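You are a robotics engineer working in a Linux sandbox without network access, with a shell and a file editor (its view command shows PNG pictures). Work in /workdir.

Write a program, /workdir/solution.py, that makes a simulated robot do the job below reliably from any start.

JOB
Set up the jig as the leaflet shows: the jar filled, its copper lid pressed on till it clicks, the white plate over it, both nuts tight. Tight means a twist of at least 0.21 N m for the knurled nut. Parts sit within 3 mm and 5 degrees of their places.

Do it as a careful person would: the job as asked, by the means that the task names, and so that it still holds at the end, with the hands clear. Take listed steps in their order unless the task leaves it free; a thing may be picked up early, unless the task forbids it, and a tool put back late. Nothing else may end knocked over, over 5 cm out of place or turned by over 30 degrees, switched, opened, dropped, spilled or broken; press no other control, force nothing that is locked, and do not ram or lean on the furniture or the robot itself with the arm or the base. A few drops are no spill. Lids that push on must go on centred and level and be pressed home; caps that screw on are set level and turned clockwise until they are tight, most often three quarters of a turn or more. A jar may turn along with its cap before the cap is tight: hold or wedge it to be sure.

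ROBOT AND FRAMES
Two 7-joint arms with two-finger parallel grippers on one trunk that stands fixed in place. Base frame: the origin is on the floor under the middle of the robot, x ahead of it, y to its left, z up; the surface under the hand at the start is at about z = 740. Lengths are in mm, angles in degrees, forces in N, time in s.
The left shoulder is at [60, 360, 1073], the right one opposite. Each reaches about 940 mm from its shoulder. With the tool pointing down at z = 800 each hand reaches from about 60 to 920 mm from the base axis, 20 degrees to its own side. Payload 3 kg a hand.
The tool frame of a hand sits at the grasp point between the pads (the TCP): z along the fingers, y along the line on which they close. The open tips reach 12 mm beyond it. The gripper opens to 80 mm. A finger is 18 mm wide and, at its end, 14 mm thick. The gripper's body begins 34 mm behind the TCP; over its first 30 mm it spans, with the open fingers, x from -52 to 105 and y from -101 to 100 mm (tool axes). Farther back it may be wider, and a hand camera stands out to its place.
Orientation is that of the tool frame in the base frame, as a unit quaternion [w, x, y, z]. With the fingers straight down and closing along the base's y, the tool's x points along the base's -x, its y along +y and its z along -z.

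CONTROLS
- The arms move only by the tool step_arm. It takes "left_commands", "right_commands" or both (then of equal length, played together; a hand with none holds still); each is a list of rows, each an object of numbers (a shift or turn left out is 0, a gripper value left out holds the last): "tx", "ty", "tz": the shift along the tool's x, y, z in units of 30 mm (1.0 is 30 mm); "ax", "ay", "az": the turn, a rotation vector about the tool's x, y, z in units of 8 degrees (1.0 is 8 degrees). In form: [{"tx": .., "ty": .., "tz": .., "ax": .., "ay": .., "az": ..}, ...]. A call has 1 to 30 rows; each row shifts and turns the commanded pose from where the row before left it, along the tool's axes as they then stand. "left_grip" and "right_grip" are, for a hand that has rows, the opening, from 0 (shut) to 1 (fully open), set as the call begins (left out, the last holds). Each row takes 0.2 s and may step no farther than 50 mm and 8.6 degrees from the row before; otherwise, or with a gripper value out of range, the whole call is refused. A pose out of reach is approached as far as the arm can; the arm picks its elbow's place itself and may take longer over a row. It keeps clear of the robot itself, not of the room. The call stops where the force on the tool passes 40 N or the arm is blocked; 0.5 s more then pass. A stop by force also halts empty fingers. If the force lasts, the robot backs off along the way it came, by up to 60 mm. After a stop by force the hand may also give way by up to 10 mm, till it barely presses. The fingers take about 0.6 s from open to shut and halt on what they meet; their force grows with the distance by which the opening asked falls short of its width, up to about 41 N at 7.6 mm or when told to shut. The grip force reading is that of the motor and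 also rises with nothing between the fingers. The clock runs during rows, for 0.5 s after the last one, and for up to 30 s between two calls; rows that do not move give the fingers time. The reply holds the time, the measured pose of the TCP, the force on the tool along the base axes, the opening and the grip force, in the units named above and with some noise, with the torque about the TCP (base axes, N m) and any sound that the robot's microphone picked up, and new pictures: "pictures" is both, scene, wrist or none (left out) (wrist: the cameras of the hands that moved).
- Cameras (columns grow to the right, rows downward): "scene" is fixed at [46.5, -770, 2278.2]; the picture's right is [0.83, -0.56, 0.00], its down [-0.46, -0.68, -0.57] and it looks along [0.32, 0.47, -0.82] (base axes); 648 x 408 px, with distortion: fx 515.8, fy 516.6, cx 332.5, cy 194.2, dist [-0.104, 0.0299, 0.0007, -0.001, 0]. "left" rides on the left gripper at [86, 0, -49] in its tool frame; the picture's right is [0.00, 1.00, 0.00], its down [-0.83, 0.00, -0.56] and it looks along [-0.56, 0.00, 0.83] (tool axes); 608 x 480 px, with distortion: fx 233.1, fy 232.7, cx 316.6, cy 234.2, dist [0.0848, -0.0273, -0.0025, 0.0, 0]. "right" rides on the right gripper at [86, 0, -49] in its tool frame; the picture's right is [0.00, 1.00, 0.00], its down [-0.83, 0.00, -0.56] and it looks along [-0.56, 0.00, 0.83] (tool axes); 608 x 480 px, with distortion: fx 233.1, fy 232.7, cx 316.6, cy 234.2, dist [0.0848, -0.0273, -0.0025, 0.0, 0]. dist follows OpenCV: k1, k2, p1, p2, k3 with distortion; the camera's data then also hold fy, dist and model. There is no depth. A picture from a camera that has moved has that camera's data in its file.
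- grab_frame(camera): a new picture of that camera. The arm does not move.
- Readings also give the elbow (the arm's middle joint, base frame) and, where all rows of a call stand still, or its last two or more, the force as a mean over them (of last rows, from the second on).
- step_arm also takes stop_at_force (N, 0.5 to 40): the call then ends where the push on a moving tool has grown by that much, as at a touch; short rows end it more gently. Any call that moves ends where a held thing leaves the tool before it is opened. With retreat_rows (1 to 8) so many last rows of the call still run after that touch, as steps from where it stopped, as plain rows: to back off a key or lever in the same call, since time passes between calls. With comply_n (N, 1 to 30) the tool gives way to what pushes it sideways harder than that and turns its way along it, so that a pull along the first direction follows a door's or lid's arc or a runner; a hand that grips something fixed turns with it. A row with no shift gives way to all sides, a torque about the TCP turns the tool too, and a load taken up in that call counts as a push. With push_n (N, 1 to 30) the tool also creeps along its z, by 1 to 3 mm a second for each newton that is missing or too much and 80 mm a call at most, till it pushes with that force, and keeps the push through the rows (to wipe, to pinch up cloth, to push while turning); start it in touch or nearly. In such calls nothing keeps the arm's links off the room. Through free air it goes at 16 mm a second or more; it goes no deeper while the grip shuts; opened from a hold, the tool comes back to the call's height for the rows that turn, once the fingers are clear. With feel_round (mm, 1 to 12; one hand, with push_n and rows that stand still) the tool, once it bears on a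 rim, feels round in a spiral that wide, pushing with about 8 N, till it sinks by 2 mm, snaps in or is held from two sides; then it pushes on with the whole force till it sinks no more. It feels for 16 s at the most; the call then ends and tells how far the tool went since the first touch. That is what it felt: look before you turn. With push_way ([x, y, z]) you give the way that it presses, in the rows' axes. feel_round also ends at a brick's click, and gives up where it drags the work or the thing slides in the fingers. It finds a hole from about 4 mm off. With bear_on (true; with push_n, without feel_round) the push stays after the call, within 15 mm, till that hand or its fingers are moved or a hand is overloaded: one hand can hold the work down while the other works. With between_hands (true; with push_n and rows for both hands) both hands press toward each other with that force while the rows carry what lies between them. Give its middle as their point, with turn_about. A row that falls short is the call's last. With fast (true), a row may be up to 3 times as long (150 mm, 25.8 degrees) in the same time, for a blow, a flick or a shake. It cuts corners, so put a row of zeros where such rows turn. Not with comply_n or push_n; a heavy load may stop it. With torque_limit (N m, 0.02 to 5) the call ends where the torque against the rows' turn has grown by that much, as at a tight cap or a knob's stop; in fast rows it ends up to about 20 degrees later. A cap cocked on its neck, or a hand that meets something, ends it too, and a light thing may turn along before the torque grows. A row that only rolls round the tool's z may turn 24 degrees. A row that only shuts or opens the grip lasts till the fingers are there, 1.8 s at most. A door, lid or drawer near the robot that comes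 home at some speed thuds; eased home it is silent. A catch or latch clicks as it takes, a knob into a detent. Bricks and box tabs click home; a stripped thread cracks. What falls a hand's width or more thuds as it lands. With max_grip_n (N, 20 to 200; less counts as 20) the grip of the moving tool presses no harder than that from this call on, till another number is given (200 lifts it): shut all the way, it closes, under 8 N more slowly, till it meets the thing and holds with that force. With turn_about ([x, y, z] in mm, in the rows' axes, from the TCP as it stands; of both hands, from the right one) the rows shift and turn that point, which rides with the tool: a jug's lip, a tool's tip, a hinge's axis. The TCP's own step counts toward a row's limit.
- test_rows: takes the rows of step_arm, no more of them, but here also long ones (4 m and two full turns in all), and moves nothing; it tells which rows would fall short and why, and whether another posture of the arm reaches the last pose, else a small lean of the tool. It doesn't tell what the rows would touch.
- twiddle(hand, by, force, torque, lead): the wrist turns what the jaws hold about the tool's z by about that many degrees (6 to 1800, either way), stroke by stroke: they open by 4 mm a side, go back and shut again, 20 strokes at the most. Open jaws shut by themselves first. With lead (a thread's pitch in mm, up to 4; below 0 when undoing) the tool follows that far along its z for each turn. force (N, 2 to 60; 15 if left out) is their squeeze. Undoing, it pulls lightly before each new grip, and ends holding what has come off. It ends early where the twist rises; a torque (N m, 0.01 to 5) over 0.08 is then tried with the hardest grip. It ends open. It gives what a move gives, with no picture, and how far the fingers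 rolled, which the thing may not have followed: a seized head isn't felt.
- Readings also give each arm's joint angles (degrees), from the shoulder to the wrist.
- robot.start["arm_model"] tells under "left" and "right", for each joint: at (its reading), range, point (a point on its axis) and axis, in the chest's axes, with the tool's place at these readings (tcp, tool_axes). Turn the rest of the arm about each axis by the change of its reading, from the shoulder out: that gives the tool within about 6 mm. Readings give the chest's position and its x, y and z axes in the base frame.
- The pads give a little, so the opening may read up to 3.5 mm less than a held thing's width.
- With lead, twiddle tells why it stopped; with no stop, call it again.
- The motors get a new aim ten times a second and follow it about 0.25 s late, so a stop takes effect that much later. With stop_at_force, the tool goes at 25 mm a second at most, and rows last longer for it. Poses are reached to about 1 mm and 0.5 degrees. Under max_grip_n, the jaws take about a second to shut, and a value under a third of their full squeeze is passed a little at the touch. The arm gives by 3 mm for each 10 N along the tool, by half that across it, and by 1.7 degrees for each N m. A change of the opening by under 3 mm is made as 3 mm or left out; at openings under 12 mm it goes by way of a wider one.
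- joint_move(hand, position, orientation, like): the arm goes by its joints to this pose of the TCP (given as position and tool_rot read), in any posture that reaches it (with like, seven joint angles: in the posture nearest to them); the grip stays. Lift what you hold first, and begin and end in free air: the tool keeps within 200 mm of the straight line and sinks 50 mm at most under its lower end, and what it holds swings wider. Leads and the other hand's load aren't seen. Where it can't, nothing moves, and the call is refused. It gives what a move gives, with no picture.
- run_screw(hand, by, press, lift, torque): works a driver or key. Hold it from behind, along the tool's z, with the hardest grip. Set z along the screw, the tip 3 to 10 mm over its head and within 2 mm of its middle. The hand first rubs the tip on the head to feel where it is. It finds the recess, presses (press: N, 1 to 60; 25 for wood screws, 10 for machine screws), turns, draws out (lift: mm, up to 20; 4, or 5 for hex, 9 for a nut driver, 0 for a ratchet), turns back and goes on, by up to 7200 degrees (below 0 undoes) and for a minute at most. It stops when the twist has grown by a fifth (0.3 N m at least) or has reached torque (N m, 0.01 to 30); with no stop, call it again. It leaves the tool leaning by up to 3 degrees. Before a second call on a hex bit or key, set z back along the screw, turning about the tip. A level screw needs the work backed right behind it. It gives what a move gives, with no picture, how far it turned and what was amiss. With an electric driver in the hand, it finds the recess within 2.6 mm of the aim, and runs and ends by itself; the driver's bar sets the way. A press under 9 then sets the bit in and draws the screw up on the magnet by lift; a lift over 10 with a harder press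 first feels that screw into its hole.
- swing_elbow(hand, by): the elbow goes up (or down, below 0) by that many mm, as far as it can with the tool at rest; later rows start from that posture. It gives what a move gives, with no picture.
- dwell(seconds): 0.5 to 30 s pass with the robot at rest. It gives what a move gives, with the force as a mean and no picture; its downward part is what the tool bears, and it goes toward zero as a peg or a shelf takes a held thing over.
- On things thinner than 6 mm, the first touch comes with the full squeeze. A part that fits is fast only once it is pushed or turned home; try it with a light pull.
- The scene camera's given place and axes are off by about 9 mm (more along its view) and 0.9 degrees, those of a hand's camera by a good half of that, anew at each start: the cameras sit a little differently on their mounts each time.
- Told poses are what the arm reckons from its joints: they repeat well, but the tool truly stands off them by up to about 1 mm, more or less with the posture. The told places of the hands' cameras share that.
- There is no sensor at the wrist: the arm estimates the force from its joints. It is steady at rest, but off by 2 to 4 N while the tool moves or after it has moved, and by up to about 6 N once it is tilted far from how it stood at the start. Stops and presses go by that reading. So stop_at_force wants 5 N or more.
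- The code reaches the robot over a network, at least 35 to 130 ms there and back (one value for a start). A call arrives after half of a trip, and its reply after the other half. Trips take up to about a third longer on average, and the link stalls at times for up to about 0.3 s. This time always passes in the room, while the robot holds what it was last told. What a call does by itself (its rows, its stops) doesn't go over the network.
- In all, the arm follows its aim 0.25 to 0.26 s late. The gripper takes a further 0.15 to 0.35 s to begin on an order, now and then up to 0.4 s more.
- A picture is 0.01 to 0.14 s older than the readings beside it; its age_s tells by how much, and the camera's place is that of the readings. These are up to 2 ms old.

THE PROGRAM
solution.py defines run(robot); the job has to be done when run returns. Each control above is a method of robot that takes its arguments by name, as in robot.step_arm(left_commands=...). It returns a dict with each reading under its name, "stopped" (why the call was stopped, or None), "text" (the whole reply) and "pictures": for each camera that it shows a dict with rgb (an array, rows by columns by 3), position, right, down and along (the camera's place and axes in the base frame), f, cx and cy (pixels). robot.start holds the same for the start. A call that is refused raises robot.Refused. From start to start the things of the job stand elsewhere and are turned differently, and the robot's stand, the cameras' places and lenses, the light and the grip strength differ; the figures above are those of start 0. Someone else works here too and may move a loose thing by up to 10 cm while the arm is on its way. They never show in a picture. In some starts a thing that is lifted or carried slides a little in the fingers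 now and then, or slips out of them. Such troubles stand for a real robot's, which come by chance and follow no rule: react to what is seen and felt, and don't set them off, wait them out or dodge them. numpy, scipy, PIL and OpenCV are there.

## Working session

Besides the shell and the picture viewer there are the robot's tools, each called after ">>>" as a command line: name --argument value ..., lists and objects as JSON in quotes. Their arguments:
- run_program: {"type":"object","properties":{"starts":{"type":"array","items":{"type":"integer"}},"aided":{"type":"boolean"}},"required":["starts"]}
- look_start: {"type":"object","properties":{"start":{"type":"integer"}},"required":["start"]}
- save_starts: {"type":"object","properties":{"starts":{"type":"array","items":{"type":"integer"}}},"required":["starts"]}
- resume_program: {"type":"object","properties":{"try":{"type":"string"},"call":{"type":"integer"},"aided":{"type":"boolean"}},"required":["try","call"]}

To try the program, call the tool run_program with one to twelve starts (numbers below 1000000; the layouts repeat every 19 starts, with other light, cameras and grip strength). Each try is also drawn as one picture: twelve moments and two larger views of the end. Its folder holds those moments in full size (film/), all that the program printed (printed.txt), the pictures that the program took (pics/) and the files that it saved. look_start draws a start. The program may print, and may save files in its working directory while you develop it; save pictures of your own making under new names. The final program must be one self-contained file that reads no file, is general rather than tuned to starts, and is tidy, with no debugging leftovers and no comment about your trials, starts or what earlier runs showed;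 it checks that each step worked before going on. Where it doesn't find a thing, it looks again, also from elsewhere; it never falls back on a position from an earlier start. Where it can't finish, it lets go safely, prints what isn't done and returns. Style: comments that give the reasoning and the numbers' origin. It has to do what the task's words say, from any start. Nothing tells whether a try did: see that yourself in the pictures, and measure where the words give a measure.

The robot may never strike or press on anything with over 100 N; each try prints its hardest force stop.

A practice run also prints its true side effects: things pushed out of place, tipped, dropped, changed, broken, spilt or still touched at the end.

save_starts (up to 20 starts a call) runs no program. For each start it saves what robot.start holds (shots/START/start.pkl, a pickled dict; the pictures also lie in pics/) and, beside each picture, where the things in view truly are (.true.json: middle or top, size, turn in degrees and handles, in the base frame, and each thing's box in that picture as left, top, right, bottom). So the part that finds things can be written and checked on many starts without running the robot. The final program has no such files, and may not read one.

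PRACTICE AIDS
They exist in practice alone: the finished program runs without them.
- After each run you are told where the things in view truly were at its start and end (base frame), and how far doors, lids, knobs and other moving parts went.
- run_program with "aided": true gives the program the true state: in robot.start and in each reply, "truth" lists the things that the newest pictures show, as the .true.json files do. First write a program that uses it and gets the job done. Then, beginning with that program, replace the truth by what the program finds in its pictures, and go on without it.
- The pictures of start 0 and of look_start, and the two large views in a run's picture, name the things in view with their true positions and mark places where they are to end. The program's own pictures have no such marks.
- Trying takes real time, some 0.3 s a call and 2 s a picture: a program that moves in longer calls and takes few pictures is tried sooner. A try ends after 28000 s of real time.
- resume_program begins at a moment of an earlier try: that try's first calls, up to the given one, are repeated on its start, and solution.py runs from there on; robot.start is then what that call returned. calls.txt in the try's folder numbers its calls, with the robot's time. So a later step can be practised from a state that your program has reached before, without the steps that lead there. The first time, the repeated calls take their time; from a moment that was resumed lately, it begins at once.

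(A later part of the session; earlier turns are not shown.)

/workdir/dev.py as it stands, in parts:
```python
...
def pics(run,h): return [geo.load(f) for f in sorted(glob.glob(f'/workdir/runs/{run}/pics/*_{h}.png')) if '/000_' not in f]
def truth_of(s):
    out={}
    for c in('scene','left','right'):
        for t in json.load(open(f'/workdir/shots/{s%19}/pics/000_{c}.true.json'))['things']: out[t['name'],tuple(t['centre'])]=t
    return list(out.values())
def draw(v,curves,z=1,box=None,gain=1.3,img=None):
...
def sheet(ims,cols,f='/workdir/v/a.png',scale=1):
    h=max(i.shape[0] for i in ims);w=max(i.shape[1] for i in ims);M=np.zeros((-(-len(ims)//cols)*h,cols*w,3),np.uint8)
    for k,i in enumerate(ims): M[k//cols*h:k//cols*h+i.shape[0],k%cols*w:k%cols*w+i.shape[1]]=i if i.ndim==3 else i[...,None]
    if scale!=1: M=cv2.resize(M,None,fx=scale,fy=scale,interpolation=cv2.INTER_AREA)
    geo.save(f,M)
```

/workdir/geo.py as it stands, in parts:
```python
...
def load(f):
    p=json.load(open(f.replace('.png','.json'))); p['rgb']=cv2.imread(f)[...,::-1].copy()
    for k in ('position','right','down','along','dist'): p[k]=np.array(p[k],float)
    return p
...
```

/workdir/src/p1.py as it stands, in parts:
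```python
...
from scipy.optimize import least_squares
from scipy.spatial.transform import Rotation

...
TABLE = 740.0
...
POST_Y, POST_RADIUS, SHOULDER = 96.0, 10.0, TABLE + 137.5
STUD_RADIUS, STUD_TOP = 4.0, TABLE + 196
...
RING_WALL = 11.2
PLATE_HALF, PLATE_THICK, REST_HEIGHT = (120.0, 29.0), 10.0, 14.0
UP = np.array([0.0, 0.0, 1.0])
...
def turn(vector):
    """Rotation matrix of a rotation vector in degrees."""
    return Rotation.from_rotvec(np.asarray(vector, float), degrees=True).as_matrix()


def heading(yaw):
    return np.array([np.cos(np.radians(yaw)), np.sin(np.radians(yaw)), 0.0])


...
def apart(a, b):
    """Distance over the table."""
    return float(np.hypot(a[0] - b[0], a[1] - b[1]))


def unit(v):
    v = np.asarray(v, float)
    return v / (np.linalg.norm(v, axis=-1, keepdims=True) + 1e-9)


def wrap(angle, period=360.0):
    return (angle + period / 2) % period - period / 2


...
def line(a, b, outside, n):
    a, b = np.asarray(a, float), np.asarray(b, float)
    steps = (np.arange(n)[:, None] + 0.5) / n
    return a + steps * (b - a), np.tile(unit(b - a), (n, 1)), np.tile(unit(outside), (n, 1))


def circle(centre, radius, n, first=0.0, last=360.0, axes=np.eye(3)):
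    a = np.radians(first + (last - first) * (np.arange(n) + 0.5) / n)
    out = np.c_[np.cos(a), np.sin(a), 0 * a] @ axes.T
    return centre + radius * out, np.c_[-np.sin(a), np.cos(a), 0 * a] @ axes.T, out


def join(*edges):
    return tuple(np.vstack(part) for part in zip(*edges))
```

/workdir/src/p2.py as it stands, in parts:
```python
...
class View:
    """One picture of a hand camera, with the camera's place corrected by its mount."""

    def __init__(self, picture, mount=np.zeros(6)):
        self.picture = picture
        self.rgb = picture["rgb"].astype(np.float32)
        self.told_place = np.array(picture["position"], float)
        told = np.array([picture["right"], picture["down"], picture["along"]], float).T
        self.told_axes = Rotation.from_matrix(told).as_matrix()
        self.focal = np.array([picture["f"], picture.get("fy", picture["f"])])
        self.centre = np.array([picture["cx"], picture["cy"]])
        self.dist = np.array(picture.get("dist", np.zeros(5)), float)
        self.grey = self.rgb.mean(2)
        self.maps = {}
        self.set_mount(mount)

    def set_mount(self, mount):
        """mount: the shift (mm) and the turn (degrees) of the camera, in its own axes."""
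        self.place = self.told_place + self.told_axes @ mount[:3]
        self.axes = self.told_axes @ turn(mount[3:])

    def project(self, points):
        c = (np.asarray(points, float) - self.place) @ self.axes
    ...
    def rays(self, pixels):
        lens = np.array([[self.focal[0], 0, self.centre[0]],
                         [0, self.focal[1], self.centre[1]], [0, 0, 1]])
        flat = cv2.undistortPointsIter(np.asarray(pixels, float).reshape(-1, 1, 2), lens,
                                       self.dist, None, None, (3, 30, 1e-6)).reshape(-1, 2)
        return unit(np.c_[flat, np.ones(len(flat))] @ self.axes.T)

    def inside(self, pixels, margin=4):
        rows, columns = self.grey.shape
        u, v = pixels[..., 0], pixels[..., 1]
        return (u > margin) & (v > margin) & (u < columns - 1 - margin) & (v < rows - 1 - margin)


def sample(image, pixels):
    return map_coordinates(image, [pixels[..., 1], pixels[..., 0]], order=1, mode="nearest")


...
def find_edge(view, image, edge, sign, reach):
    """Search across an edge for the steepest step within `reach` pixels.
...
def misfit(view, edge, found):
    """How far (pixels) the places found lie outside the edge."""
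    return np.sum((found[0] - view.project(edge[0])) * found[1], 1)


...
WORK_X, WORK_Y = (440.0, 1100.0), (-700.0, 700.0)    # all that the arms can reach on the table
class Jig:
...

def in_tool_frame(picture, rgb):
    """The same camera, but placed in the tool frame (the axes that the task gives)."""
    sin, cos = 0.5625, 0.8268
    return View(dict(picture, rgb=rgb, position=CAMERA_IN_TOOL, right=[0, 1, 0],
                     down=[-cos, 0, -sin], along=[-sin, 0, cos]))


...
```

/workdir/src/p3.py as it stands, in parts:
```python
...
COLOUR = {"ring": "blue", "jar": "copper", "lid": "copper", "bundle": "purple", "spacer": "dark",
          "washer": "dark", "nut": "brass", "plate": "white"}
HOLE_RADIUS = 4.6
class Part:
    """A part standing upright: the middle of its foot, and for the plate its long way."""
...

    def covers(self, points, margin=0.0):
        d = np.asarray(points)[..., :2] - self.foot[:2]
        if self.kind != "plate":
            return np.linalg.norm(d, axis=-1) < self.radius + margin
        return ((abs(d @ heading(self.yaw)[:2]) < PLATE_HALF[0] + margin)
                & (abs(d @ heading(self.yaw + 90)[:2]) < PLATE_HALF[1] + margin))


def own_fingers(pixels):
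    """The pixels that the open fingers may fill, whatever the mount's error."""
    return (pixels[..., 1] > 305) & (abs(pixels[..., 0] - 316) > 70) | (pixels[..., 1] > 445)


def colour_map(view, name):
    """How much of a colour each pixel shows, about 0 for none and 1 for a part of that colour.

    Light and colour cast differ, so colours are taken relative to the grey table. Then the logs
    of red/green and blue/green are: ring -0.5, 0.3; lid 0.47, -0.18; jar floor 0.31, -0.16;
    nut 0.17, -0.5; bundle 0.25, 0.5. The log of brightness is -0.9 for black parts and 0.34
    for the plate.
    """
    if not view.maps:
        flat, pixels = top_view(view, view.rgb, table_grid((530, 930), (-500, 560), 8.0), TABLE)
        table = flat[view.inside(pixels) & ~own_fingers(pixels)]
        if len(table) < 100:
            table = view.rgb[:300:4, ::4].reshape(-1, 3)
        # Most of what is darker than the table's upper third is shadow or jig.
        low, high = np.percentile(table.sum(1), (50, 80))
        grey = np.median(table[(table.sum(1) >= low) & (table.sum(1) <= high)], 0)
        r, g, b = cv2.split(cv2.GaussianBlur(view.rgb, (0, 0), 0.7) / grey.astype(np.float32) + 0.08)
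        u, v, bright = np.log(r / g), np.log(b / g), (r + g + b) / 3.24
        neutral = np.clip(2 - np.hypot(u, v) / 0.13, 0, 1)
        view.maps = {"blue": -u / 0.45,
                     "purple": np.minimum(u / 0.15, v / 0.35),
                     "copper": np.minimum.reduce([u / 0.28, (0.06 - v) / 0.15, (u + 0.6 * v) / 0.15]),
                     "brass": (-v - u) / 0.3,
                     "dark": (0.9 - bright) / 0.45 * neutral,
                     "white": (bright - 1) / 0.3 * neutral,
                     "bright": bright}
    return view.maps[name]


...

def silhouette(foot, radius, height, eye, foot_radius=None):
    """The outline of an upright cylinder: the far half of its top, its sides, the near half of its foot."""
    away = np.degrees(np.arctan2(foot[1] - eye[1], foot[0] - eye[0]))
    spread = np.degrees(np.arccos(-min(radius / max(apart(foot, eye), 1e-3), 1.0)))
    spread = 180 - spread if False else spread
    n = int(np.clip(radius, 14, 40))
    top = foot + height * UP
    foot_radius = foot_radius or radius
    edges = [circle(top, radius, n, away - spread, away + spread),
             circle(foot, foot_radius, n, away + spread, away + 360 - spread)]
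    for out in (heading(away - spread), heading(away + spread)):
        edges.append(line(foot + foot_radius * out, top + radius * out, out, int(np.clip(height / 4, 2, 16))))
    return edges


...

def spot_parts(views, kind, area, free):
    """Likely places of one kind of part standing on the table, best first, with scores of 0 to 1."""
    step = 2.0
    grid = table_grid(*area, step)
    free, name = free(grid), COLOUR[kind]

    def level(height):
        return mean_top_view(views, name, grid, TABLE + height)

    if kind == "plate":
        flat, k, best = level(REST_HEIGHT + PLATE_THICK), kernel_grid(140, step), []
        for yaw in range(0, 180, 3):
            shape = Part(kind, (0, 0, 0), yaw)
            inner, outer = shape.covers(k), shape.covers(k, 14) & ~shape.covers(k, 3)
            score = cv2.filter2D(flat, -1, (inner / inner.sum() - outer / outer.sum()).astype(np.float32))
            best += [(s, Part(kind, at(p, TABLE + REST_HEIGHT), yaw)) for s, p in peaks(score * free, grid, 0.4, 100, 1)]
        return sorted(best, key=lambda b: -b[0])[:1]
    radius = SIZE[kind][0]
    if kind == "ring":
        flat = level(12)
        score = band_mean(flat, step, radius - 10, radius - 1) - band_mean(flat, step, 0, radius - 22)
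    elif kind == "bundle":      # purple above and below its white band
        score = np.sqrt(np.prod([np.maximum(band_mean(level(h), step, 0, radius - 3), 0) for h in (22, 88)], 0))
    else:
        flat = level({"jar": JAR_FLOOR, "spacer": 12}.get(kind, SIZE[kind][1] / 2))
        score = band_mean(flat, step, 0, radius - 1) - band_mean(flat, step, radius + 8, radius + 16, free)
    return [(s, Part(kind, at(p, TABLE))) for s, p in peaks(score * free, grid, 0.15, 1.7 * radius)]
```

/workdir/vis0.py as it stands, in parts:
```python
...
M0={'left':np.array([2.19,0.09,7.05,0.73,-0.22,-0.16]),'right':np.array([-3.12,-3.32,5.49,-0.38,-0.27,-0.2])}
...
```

View /workdir/v/a.png

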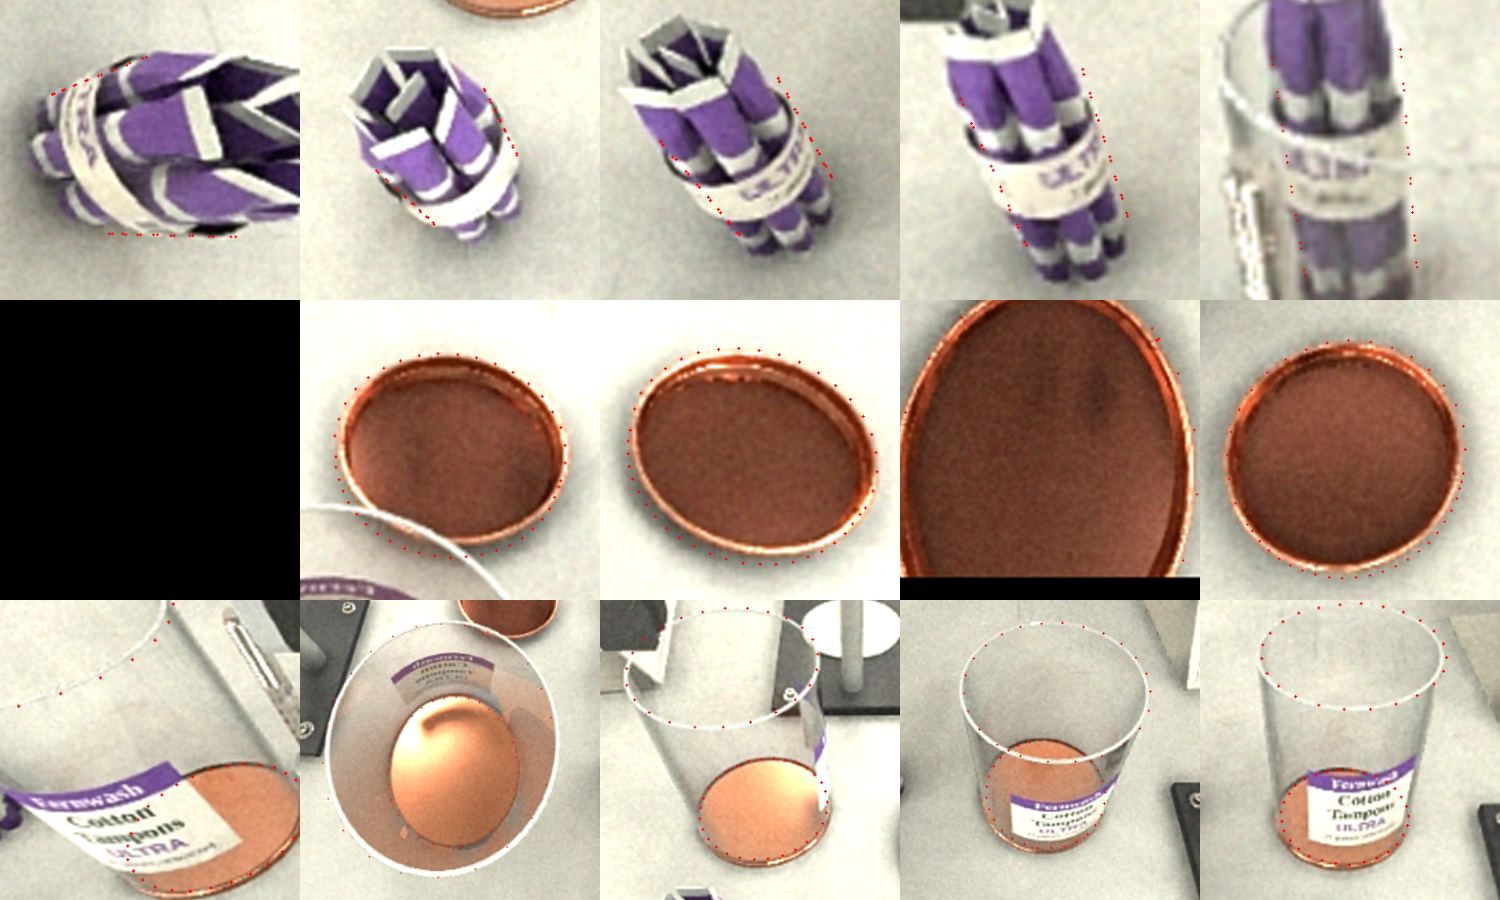

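```bash
cd /workdir; python - <<'E'
s=open('src/p3.py').read()
a=s.index("def silhouette");b=s.index("def spot_parts")
s=s[:a]+'''def silhouette(foot, radius, height, eye):
    """The outline of an upright cylinder: the far part of its top, the near part of its foot, its sides."""
    away = np.degrees(np.arctan2(foot[1] - eye[1], foot[0] - eye[0]))
    spread = np.degrees(np.arccos(-min(radius / max(apart(foot, eye), 1e-3), 0.999)))
    n = int(np.clip(radius, 14, 40))
    top = foot + height * UP
    sides = [line(foot + radius * out, top + radius * out, out, int(np.clip(height / 4, 2, 10)))
             for out in (heading(away - spread), heading(away + spread))]
    return (circle(top, radius, n, away - spread, away + spread),
            circle(foot, radius, n, away + spread, away + 360 - spread), join(*sides))


def inward(edge):
    return edge[0], edge[1], -edge[2]


def outline(part, eye):
    """The edges that show a part from `eye`, each with the colour that ends there."""
    foot, radius, height, colour = part.foot, part.radius, part.height, COLOUR[part.kind]
    top = foot + height * UP
    if part.kind == "plate":
        along, across = heading(part.yaw), heading(part.yaw + 90)
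        edges = []
        for s in (1, -1):
            edges.append(inward(circle(top + s * POST_Y * along, HOLE_RADIUS, 24)))
            for out, way, (a, b) in ((along, across, PLATE_HALF), (across, along, PLATE_HALF[::-1])):
                m = top + s * a * out
                edges.append(line(m - (b - 6) * way, m + (b - 6) * way, s * out, int(b / 4)))
        return [(join(*edges), "bright")]
    if part.kind == "jar":      # clear, but for its copper floor and the glint along its rim
        return [(circle(foot + JAR_FLOOR * UP, radius - 1.5, 40), colour),
                (join(circle(top, radius + 0.3, 50), inward(circle(top, radius - 2.3, 50))), "bright")]
    if part.kind == "lid":      # its flange hides its wall
        return [(circle(top - UP, radius - 0.5, 70), colour)]
    if part.kind == "bundle":   # loose wrappers above and below a round white band
        wrappers = [silhouette(foot + z * UP, WR, 24, eye)[2] for z in (14, 72)]
        low, high = (silhouette(foot + z * UP, BAND[2], 1, eye)[1] for z in BAND[:2])
        return [(join(*wrappers), "solid"),
                (join((low[0], low[1], 0 * low[2] - UP), (high[0], high[1], 0 * high[2] + UP)), "bright")]
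    edges = silhouette(foot, radius, height, eye)
    if part.kind == "ring":
        away = np.degrees(np.arctan2(foot[1] - eye[1], foot[0] - eye[0]))
        edges += (inward(circle(top, radius - RING_WALL, 30, away + 100, away + 260)),
                  inward(circle(foot, radius - RING_WALL, 30, away - 80, away + 80)))
    return [(join(*edges), colour)]


JAR_FLOOR = 4.0
BAND = [44, 66, 22]
WR = 19.5


def fit_part(part, views, reach=5.0, z_doubt=0.7):
    """Lay a part's outline on the views. Gives the part as fitted and the share of its outline seen.

    reach is how far (mm) it may lie from where it is thought to be, z_doubt the doubt in its height.
    """
    def unpack(x):
        guess = Part(part.kind, x[:3], x[3])
        return [(v, *e) for v in views for e in outline(guess, v.place)]

    x = start = np.r_[part.foot, part.yaw, 0.0]
    for mm in (reach, reach / 2, 1.0, 1.0):
        found, used, seen = [], [], 0
        for view, edge, colour in unpack(x):
            pixels = np.clip(mm * view.focal[0] / np.linalg.norm(view.place - x[:3]), 1.5, 14)
            found.append(find_edge(view, colour_map(view, colour), edge, -1, pixels))
            clear = view.inside(found[-1][0]) & ~view.hidden(found[-1][0])
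            used.append(clear & (found[-1][2] > (0.02 if part.kind == "jar" else 0.045)))
            seen += clear.sum()

        def errors(x):      # x[4]: blur moves every edge out or in alike
            return np.concatenate([(misfit(v, edge, f) - x[4])[ok] for (v, edge, _), f, ok in zip(unpack(x), found, used)])

        def residuals(x):
            e, scale = errors(x), max(mm / 3, 0.6)
            doubts = np.array([30, 30, z_doubt / 2, 20, 0.3])
            return np.r_[np.sign(e) * scale * np.sqrt(np.log1p((e / scale) ** 2)), (x - start) / doubts]

        x = least_squares(residuals, x, max_nfev=6).x
    fit_part.dbg = x, errors(x)
    return Part(part.kind, x[:3], x[3]), np.sum(np.abs(errors(x)) < 1.2) / max(seen, 20)


class Leaflet:
    """The leaflet's board, found as the plane of printed features behind the jig."""

    def __init__(self, views, jig):
        sift, matcher = cv2.SIFT_create(contrastThreshold=0.02), cv2.BFMatcher()
        features, points = [], []
        for view in views:
            keys, looks = sift.detectAndCompute(np.clip(150 * colour_map(view, "bright"), 0, 255).astype(np.uint8), None)
            if len(keys) > 1:
                features.append((view.place, view.rays([k.pt for k in keys]), looks))
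        for (p, rays_p, looks_p), (q, rays_q, looks_q) in itertools.combinations(features, 2):
            for best, second in matcher.knnMatch(looks_p, looks_q, k=2):
                a, b = rays_p[best.queryIdx], rays_q[best.trainIdx]
                if best.distance < 0.75 * second.distance and a @ b < 0.985:    # 10 degrees of parallax
                    s, t = np.linalg.lstsq(np.c_[a, -b], q - p, rcond=None)[0]
                    if s > 0 and np.linalg.norm(p + s * a - q - t * b) < 4:
                        points.append(p + s * a)
        points = np.array(points).reshape(-1, 3)
        points = points[(points[:, 2] > TABLE + 10) & (points[:, 0] > jig.centre[0]) & (points[:, 0] < 1300)]
        self.points, inliers = np.zeros((0, 3)), []
        rng = np.random.default_rng(0)
        for _ in range(300 * (len(points) >= 30)):
            a, b, c = points[rng.choice(len(points), 3, replace=False)]
            normal = unit(np.cross(b - a, c - a))
            near = points[abs((points - a) @ normal) < 5]
            if abs(normal[2]) < 0.8 and len(near) > len(inliers):
                inliers = near
        if len(inliers) < 30:
            return
        middle = inliers.mean(0)
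        normal = np.linalg.svd(inliers - middle, full_matrices=False)[2][2]
        level = unit(np.cross(UP, normal))
        rise = np.cross(normal, level)
        # The outermost print lies up to 30 mm inside the board's edges.
        s0, s1 = np.percentile((inliers - middle) @ level, (1, 99)) + (-35, 35)
        foot = middle - rise * (middle[2] - TABLE) / rise[2]
        self.points = np.array([foot + s * level + t * rise for s in np.arange(s0, s1 + 5, 8)
                                for t in np.arange(0, LEAFLET_LENGTH, 8)])
        self.dbg = len(points), len(inliers), foot + s0 * level, foot + s1 * level, np.degrees(np.arccos(rise[2]))

    def covers(self, points):
        if not len(self.points):
            return np.zeros(points.shape[:-1], bool)
        return cKDTree(self.points[:, :2]).query(points[..., :2], distance_upper_bound=8)[0] < 8


LEAFLET_LENGTH = 310.0


'''+s[b:]
s=s.replace('''"brass": (-v - u) / 0.3,''','''"brass": np.minimum((-v - u) / 0.3, -v / 0.4),''')
s=s.replace('''"bright": bright}''','''"solid": (0.9 - bright) / 0.45 + np.clip(v, 0, None),
                     "bright": bright}''')
a=s.index("def own_fingers");b=s.index("def colour_map")
s=s[:a]+s[b:]
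s=s.replace("~own_fingers(pixels)","~view.hidden(pixels)")
open('src/p3.py','w').write(s)
s=open('src/p2.py').read()
s=s.replace('''    def __init__(self, picture, mount=np.zeros(6)):
        self.picture = picture
''','''    def __init__(self, picture, mount=np.zeros(6), opening=80.0):
        self.picture, self.opening = picture, opening
''')
s=s.replace('''        self.axes = self.told_axes @ turn(mount[3:])
''','''        self.axes = self.told_axes @ turn(mount[3:])
        self.mount, self.fingers = mount, None
''')
s=s.replace('''

def sample(image''','''
    def hidden(self, pixels):
        """Which pixels the hand's own fingers fill."""
        if self.fingers is None:
            self.fingers = np.zeros(self.grey.shape, np.uint8)
            own = in_tool_frame(self.picture, self.picture["rgb"][:1, :1], self.mount)
            for side, boxes in itertools.product((1, -1), FINGER_OUTLINE):
                corners = [(x, side * (self.opening / 2 + y), z) for (z, inner, outer) in boxes
                           for x in (-11.5, 11.5) for y in (inner, outer)]
                cv2.fillConvexPoly(self.fingers, cv2.convexHull(own.project(corners).astype(np.int32)), 1)
            self.fingers[-25:] = 1      # the edge of the gripper's body
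        rows, columns = self.grey.shape
        return self.fingers[np.clip(pixels[..., 1], 0, rows - 1).astype(int),
                            np.clip(pixels[..., 0], 0, columns - 1).astype(int)] > 0


# A finger's tip and its slanting root: (tool z, inner and outer side past half the opening).
FINGER_OUTLINE = (((10, -1, 15), (-8, -1, 15)), ((-7, 5, 18), (-30, 12, 34)), ((-28, 12, 34), (-45, 12, 50)))


def sample(image''')
s=s.replace('''def in_tool_frame(picture, rgb):''','''def in_tool_frame(picture, rgb, mount=np.zeros(6)):''').replace('''along=[-sin, 0, cos]))''','''along=[-sin, 0, cos]), mount)''')
open('src/p2.py','w').write(s)
s=open('src/p1.py').read()
s=s.replace("from scipy.spatial.transform","from scipy.spatial import cKDTree\nfrom scipy.spatial.transform")
open('src/p1.py','w').write(s)
E
cat > t4.py <<'E'
from dev import *
C=pickle.load(open('v/cal.pkl','rb'))
for s in map(int,sys.argv[1:]):
    T=truth_of(s);t0=time.time()
    V=[View(p,C[s,h][0]) for h in('left','right') for p in pics(f'012_start{s}',h)]
    J=Jig(*C[s,'right'][1]);L=Leaflet([V[i] for i in (0,1,7,8,9,10,16,17)],J);print('leaflet',*L.dbg,time.time()-t0)
    free=lambda g:~((abs(g[...,0]-740)<80)&(abs(g[...,1]-50)<127))&~L.covers(g)
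    for k in COLOUR:
        o=[]
        for sc,p in spot_parts(V,k,(WORK_X,WORK_Y),free):
            if sc<.3: continue
            W=sorted([v for v in V if v.inside(v.project(p.foot),10) and not v.hidden(v.project(p.foot))],key=lambda v:np.linalg.norm(v.place-p.foot))[:5]
            p,q=fit_part(p,W,7)
            t=min([t for t in T if 'rest' not in t['name']],key=lambda t:apart(t['centre'],p.foot));d=apart(t['centre'],p.foot)
            o.append(f"{sc:.2f}/{q:.2f}:"+(f"{t['name'].split()[-1]}{d:.1f}"+(f"(z{p.foot[2]-740:.1f} b{fit_part.dbg[0][4]:.1f})" if k in t['name'] else '') if d<12 else f"?{p.foot[0]:.0f},{p.foot[1]:.0f}"))
        print(s,k,*o)
    print(time.time()-t0)
v=V[1];v.hidden(np.zeros(2));sheet([draw(v,[L.points[::3]],img=v.rgb*(1-.4*v.fingers[...,None])),draw(V[0],[L.points[::3]])],2)
E
python t4.py 1 4 8
```

```text
leaflet 836 732 [ 959.37 -232.94  740.  ] [992.38 229.85 740.  ] 30.578462005635878 1.2202785015106201
1 ring 0.87/0.78:ring1.2(z0.0 b-0.6)
1 jar 0.87/0.21:lid1.6 0.59/0.55:jar3.1(z1.0 b-0.0)
1 lid 0.92/0.62:lid1.4(z-0.3 b-0.3) 0.58/0.22:jar6.2
1 bundle 0.66/0.71:bundle3.4(z-0.5 b0.7) 0.56/0.69:bundle3.7(z-0.2 b0.6) 0.53/0.65:bundle3.2(z0.0 b0.6)
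1 spacer 0.79/0.47:washer3.0 0.76/0.94:spacer0.9(z-0.3 b-0.5) 0.75/0.56:washer1.1 0.75/0.67:spacer1.5(z-0.2 b-0.4) 0.50/0.06:?665,133 0.50/0.09:?666,89
1 washer 0.97/1.00:washer1.1(z-0.7 b-0.3) 0.93/0.99:washer0.9(z-0.3 b-0.3) 0.76/0.30:spacer2.9 0.74/0.43:spacer5.2 0.53/0.12:?667,137 0.53/0.14:?779,-80
1 nut 0.94/0.17:nut0.7(z-0.0 b-0.7) 0.91/0.26:nut0.6(z-0.1 b-0.9)
1 plate 0.83/0.84:plate1.3(z13.3 b0.2)
10.231537103652954
leaflet 868 728 [ 976.53 -282.79  740.  ] [923.37 157.24 740.  ] 30.392984644831685 1.0421733856201172
4 ring 0.90/0.89:ring1.6(z-0.3 b-0.5) 0.36/0.15:?560,-710
4 jar 0.88/0.18:lid2.6 0.62/0.68:jar2.2(z1.3 b-0.0)
4 lid 0.93/0.66:lid1.5(z-0.1 b-0.9) 0.60/0.29:jar2.7
4 bundle 0.64/0.72:bundle2.9(z0.2 b0.7) 0.61/0.76:bundle2.4(z0.1 b0.7) 0.59/0.72:bundle2.6(z0.3 b0.7)
4 spacer 0.77/0.88:spacer1.3(z-0.2 b-0.4) 0.76/0.53:washer1.7 0.75/0.83:spacer1.5(z0.1 b-0.3) 0.74/0.51:washer2.3 0.51/0.19:?817,-60 0.50/0.07:?777,-75
4 washer 0.91/1.00:washer1.3(z-0.3 b-0.2) 0.90/0.99:washer1.2(z-0.3 b-0.2) 0.75/0.35:spacer3.1 0.74/0.36:spacer3.5 0.57/0.21:?818,-60 0.55/0.15:?779,-76
4 nut 0.95/0.46:nut1.6(z-0.2 b-0.9) 0.94/0.30:nut1.0(z-0.1 b-0.8)
4 plate 0.79/0.88:plate1.0(z13.3 b0.0)
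9.819010734558105
leaflet 863 727 [1004.38 -242.66  740.  ] [938.85 207.95 740.  ] 30.317209393316475 1.056849479675293
8 ring 0.92/0.78:ring0.8(z-0.6 b-0.6)
8 jar 0.91/0.23:lid1.7 0.63/0.60:jar1.4(z0.8 b0.1)
8 lid 0.95/0.61:lid0.5(z-1.2 b-0.5) 0.60/0.35:jar4.9
8 bundle 0.67/0.69:bundle1.3(z-0.1 b0.7) 0.58/0.64:bundle1.1(z-0.1 b0.7) 0.58/0.62:bundle1.6(z0.1 b0.8)
8 spacer 0.81/0.96:spacer0.6(z-0.5 b-0.4) 0.77/0.96:spacer0.6(z-0.5 b-0.3) 0.59/0.44:washer0.4 0.59/0.43:washer0.6 0.57/0.18:?673,178 0.51/0.22:?663,165
8 washer 0.81/1.00:washer0.7(z-0.5 b-0.2) 0.77/0.60:spacer0.8 0.77/0.53:spacer2.5 0.70/0.95:washer0.2(z-0.6 b-0.2) 0.55/0.28:?673,178 0.52/0.21:?816,-50
8 nut 0.93/0.33:nut0.4(z-0.0 b-0.8) 0.90/0.43:nut0.4(z-0.3 b-1.0)
8 plate 0.79/0.77:plate1.0(z12.8 b0.0)
10.032104015350342
```

View /workdir/v/a.png

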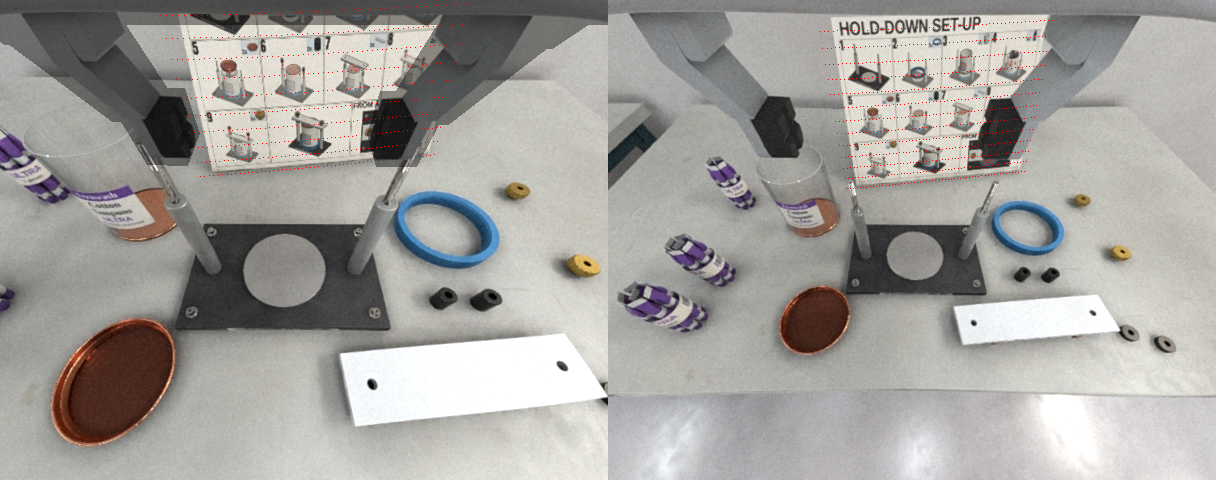

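```bash
cd /workdir; cat > t5.py <<'E'
from dev import *
import vis0
ims=[]
def crop(v,c,r,curves,img=None):
    u=v.project(c);k=int(r*233/np.linalg.norm(v.place-c)*1.25);z=max(1,round(150/k))
    return cv2.resize(draw(v,curves,z,(u[0]-k,u[1]-k,u[0]+k,u[1]+k),1.5,img),(300,300))
V=[View(p,vis0.M0['right']) for r in ('003','004','006','008','009') for p in pics(r+'_start0','right')]
for c in ([771,-340,740],[823,-324,740]):
    c=np.array(c,float);W=sorted([v for v in V if v.inside(v.project(c),20) and not v.hidden(v.project(c))],key=lambda v:np.linalg.norm(v.place-c))
    for v in W[:5]:
        ims.append(crop(v,c+8*UP,22,[outline(Part('nut',c),v.place)[0][0][0]]));print(v.place-c)
sheet(ims,5)
E
python t5.py
```

```text
[-85.55  -3.02  57.7 ]
[-85.55  -2.82  91.89]
[-85.65  -3.02 102.1 ]
[-86.48   7.58 101.79]
[-37.71 136.54 151.02]
[-137.55  -19.02   57.7 ]
[-137.55  -18.82   91.89]
[-138.48   -8.42  101.79]
[-137.65  -19.02  102.1 ]
[-89.71 120.54 151.02]
```

View /workdir/v/a.png

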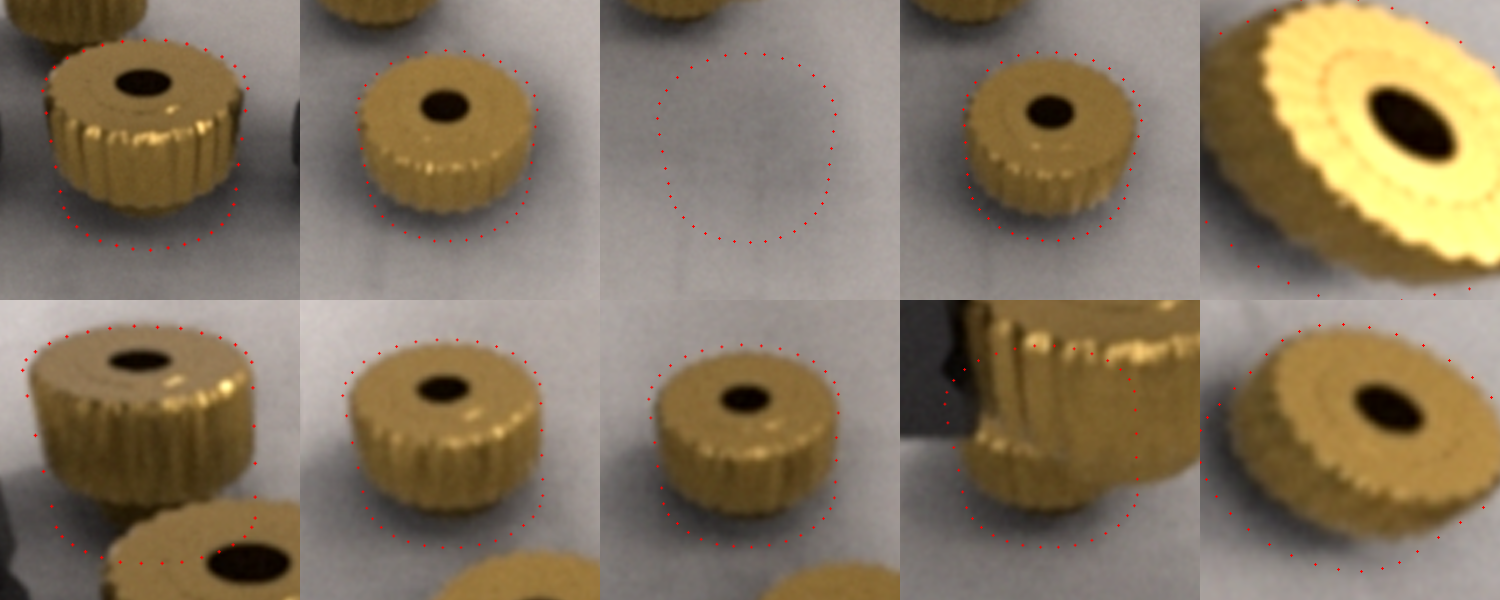

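```bash
cd /workdir
python - <<'E'
s=open('src/p3.py').read()
s=s.replace('''    edges = silhouette(foot, radius, height, eye)
''','''    if part.kind == "nut":      # a knurled head on a narrow collar 5 mm high
        return [(join(*silhouette(foot + 5 * UP, radius - 0.4, height - 5, eye)), colour),
                (inward(circle(top, STUD_RADIUS + 0.2, 20)), "bright")]
    edges = silhouette(foot, radius, height, eye)
''').replace("LEAFLET_LENGTH = 310.0","LEAFLET_LENGTH = 330.0")
s=s.replace('''    def covers(self, points, margin=0.0):''','''    def surface(self):
        """Points on the part, for keeping the hand clear of it."""
        if self.kind == "plate":
            return block(self.foot, PLATE_HALF, self.height, self.yaw)
        radii = {"jar": (self.radius, self.radius - 2), "ring": (self.radius, self.radius - RING_WALL)}
        return np.vstack([tube(self.foot, r, self.height) for r in radii.get(self.kind, np.arange(self.radius, 0, -8))])

    def covers(self, points, margin=0.0):''')
s+='''

def views_of(point, views, most=5):
    """The nearest of the views that show a point."""
    shown = [v for v in views if v.inside(v.project(point), 10) and not v.hidden(v.project(point))]
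    return sorted(shown, key=lambda v: np.linalg.norm(v.place - point))[:most]


# Least colour score, and least share of the outline seen, for a find to count. True parts
# reach about 1.5 times these; shadows, bolts and print stay under them.
ENOUGH = {"ring": (0.5, 0.45), "jar": (0.3, 0.35), "lid": (0.5, 0.4), "bundle": (0.35, 0.4),
          "plate": (0.45, 0.45), "nut": (0.5, 0.5), "spacer": (0.45, 0.55), "washer": (0.45, 0.65)}
ALIKE = (("ring",), ("lid", "jar"), ("plate",), ("bundle",), ("nut",), ("spacer", "washer"))


def find_parts(views, area, taken, wanted):
    """The parts standing in an area. taken(grid) masks what is known; wanted counts each kind."""
    found = []

    def free(grid):
        return ~np.any([taken(grid)] + [p.covers(grid, 1) for p in found], 0)

    for kinds in ALIKE:
        if not any(wanted[k] for k in kinds):
            continue
        fits = []
        for kind in kinds:      # kinds of one colour compete for a place by their outlines
            for score, guess in spot_parts(views, kind, area, free):
                near = views_of(guess.foot, views)
                if score > ENOUGH[kind][0] and len(near) >= 2:
                    part, share = fit_part(guess, near, 7)
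                    if share > ENOUGH[kind][1]:
                        fits.append((share + score / 4, part))
        claimed = []
        for _, part in sorted(fits, key=lambda f: -f[0]):
            if not any(p.covers(part.foot, 5) for p in claimed):
                claimed.append(part)
                if sum(p.kind == part.kind for p in found) < wanted[part.kind]:
                    found.append(part)
    return found


def still_there(part, view):
    """Whether a part's colour shows at its place; None if this view cannot tell."""
    if part.kind == "plate":
        points = part.foot + part.height * UP + np.outer([-110, -60, 0, 60, 110], heading(part.yaw))
    else:
        radius, heights = {"ring": (61, [12]), "jar": (42, [JAR_FLOOR]), "lid": (42, [10]),
                           "bundle": (12, [22, 88])}.get(part.kind, (7, [0.7 * part.height]))
        points = np.vstack([circle(part.foot + z * UP, radius, 12)[0] for z in heights])
    pixels = view.project(points)
    if not np.all(view.inside(pixels) & ~view.hidden(pixels)):
        return None
    colour = "solid" if part.kind in ("spacer", "washer") else COLOUR[part.kind]
    return np.mean(np.clip(sample(colour_map(view, colour), pixels), 0, 1)) > 0.3


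def label_way(jar, views):
    """The way the jar's label faces, from the purple stripe along the label's top."""
    angles = np.arange(0, 360, 2.0)
    total, weight = np.zeros(len(angles)), np.full(len(angles), 1e-3)
    for view in views:
        points, _, out = circle(jar.foot + STRIPE * UP, jar.radius, len(angles), -1, 359)
        pixels = view.project(points)
        facing = np.abs(np.sum(unit(view.place - points) * out, 1)) * (view.inside(pixels) & ~view.hidden(pixels))
        total += facing * np.clip(sample(colour_map(view, "purple"), pixels), 0, 1)
        weight += facing
    purple = total / weight
    label_way.dbg = purple
    fit = [np.sum((np.minimum(purple, 0.5) - 0.25)[abs(wrap(angles - a)) <= STRIPE_HALF]) for a in angles]
    return angles[np.argmax(gaussian_filter1d(fit, 1.5, mode="wrap"))]


STRIPE, STRIPE_HALF = 86.0, 36.0
'''
open('src/p3.py','w').write(s)
s=open('src/p1.py').read()
s+='''

def tube(foot, radius, height):
    """Points about 5 mm apart on an upright tube."""
    ring = circle(foot, radius, int(max(8, 1.3 * radius)))[0]
    return np.vstack([ring + z * UP for z in np.linspace(0, height, int(height / 7) + 2)])


def block(foot, half, height, yaw):
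    """Points about 5 mm apart on the top of a low block."""
    a, b = (np.linspace(-h, h, int(h / 2.5) + 1) for h in half)
    return (foot + height * UP + a[:, None, None] * heading(yaw) + b[:, None] * heading(yaw + 90)).reshape(-1, 3)
'''
open('src/p1.py','w').write(s)
E
cat > t4.py <<'E'
from dev import *
C=pickle.load(open('v/cal.pkl','rb'))
for s in map(int,sys.argv[1:]):
    T=truth_of(s);t0=time.time()
    V=[View(p,C[s,h][0]) for h in('left','right') for p in pics(f'012_start{s}',h)]
    J=Jig(*C[s,'right'][1]);L=Leaflet([V[i] for i in (0,1,7,8,9,10,16,17)],J)
    taken=lambda g:((abs(g[...,0]-740)<80)&(abs(g[...,1]-50)<127))|L.covers(g)
    P=find_parts(V,(WORK_X,WORK_Y),taken,dict(ring=1,jar=1,lid=1,plate=1,bundle=3,nut=2,spacer=2,washer=2))
    o=[]
    for p in P:
        t=min([t for t in T if p.kind in t['name'].split()[-1]],key=lambda t:apart(t['centre'],p.foot));o.append(f"{p.kind[:2]}{apart(t['centre'],p.foot):.1f}")
        o[-1]+='/%d'%sum(still_there(p,v)==False for v in V)
        if p.kind=='jar':
            a=label_way(p,views_of(p.foot,V,8));o.append(f"[{wrap(a-t['yaw']-270):.0f} w{2*(label_way.dbg>.25).sum()} {label_way.dbg.max():.2f}]")
        if p.kind=='plate':o.append(f"[{wrap(p.yaw-t['yaw'],180):.1f}]")
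    print(s,len(P),*o,round(time.time()-t0))
E
python t4.py 1 2 3 4 5 6 > v/o1 & python t4.py 7 8 9 10 11 12 > v/o2; wait; cat v/o1 v/o2
```

```text
1 13 ri1.2/0 li1.4/0 ja3.1/2 [-1 w86 0.96] pl1.3/0 [0.5] bu3.4/0 bu3.7/0 bu3.2/0 nu0.6/1 nu1.1/0 wa1.1/0 wa0.9/0 sp0.9/0 sp1.5/0 10
2 12 ri0.8/0 li1.6/0 ja2.1/0 [1 w82 0.90] pl1.1/0 [-0.1] bu2.2/0 bu2.1/0 bu2.3/0 nu1.5/0 wa1.4/0 wa0.8/0 sp0.4/0 sp0.5/0 9
3 13 ri0.6/0 li1.1/0 ja1.6/0 [-1 w84 0.91] pl0.4/0 [-0.1] bu1.8/0 bu2.0/0 bu1.4/0 nu0.9/1 nu0.7/1 wa0.4/0 wa0.4/0 sp0.6/0 sp0.1/0 8
4 13 ri1.6/0 li1.5/0 ja2.2/0 [0 w82 0.91] pl1.0/0 [-0.1] bu2.4/0 bu2.9/0 bu2.6/0 nu1.5/0 nu1.1/0 wa1.3/0 wa1.2/0 sp1.3/0 sp1.5/0 8
5 13 ri0.5/0 li2.4/0 ja2.7/0 [0 w82 0.96] pl0.9/0 [-0.1] bu1.5/0 bu2.3/1 bu1.5/0 nu2.1/0 nu0.1/2 wa0.4/0 wa1.0/0 sp0.5/0 sp0.4/0 8
6 13 ri0.9/0 li3.3/0 ja2.5/0 [-1 w82 0.96] pl0.5/0 [-0.1] bu2.8/0 bu2.7/0 bu2.4/0 nu0.8/0 nu0.7/0 wa1.0/0 wa1.0/0 sp1.1/0 sp0.8/0 9
7 13 ri1.3/0 li0.7/0 ja2.1/0 [0 w82 0.91] pl0.7/0 [-0.0] bu1.9/0 bu2.1/0 bu1.8/0 nu1.2/0 nu0.7/1 wa0.9/0 wa0.5/0 sp1.3/0 sp0.9/0 10
8 13 ri0.8/0 li0.5/0 ja1.4/0 [1 w82 0.88] pl1.0/0 [0.3] bu1.3/0 bu1.1/0 bu1.6/0 nu0.5/2 nu0.3/0 wa0.7/1 sp0.6/0 sp0.6/0 wa0.2/4 9
9 13 ri0.9/0 li2.2/0 ja2.2/0 [1 w84 0.96] pl1.1/0 [0.2] bu2.2/0 bu2.0/0 bu3.0/0 nu0.6/2 nu0.9/0 wa0.7/0 wa0.6/0 sp0.3/0 sp0.8/0 9
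10 13 ri1.1/0 li0.3/0 ja2.0/1 [1 w82 0.92] pl0.9/0 [-0.1] bu1.7/0 bu2.0/0 bu2.1/0 nu1.3/0 nu1.1/0 wa1.3/0 wa1.4/0 sp0.6/0 sp1.1/0 8
11 13 ri1.5/0 li2.2/0 ja2.2/0 [-1 w80 0.95] pl0.8/0 [-0.5] bu1.5/0 bu1.0/0 bu1.7/0 nu0.5/0 nu0.4/0 wa0.6/0 wa1.1/0 sp0.5/0 sp0.4/0 8
12 13 ri0.5/0 li1.5/0 ja1.5/0 [1 w82 0.96] pl0.0/0 [-0.1] bu2.2/0 bu1.7/0 bu2.4/0 nu0.7/2 nu0.8/0 wa0.9/0 wa0.1/0 sp0.6/0 sp0.3/0 8
```

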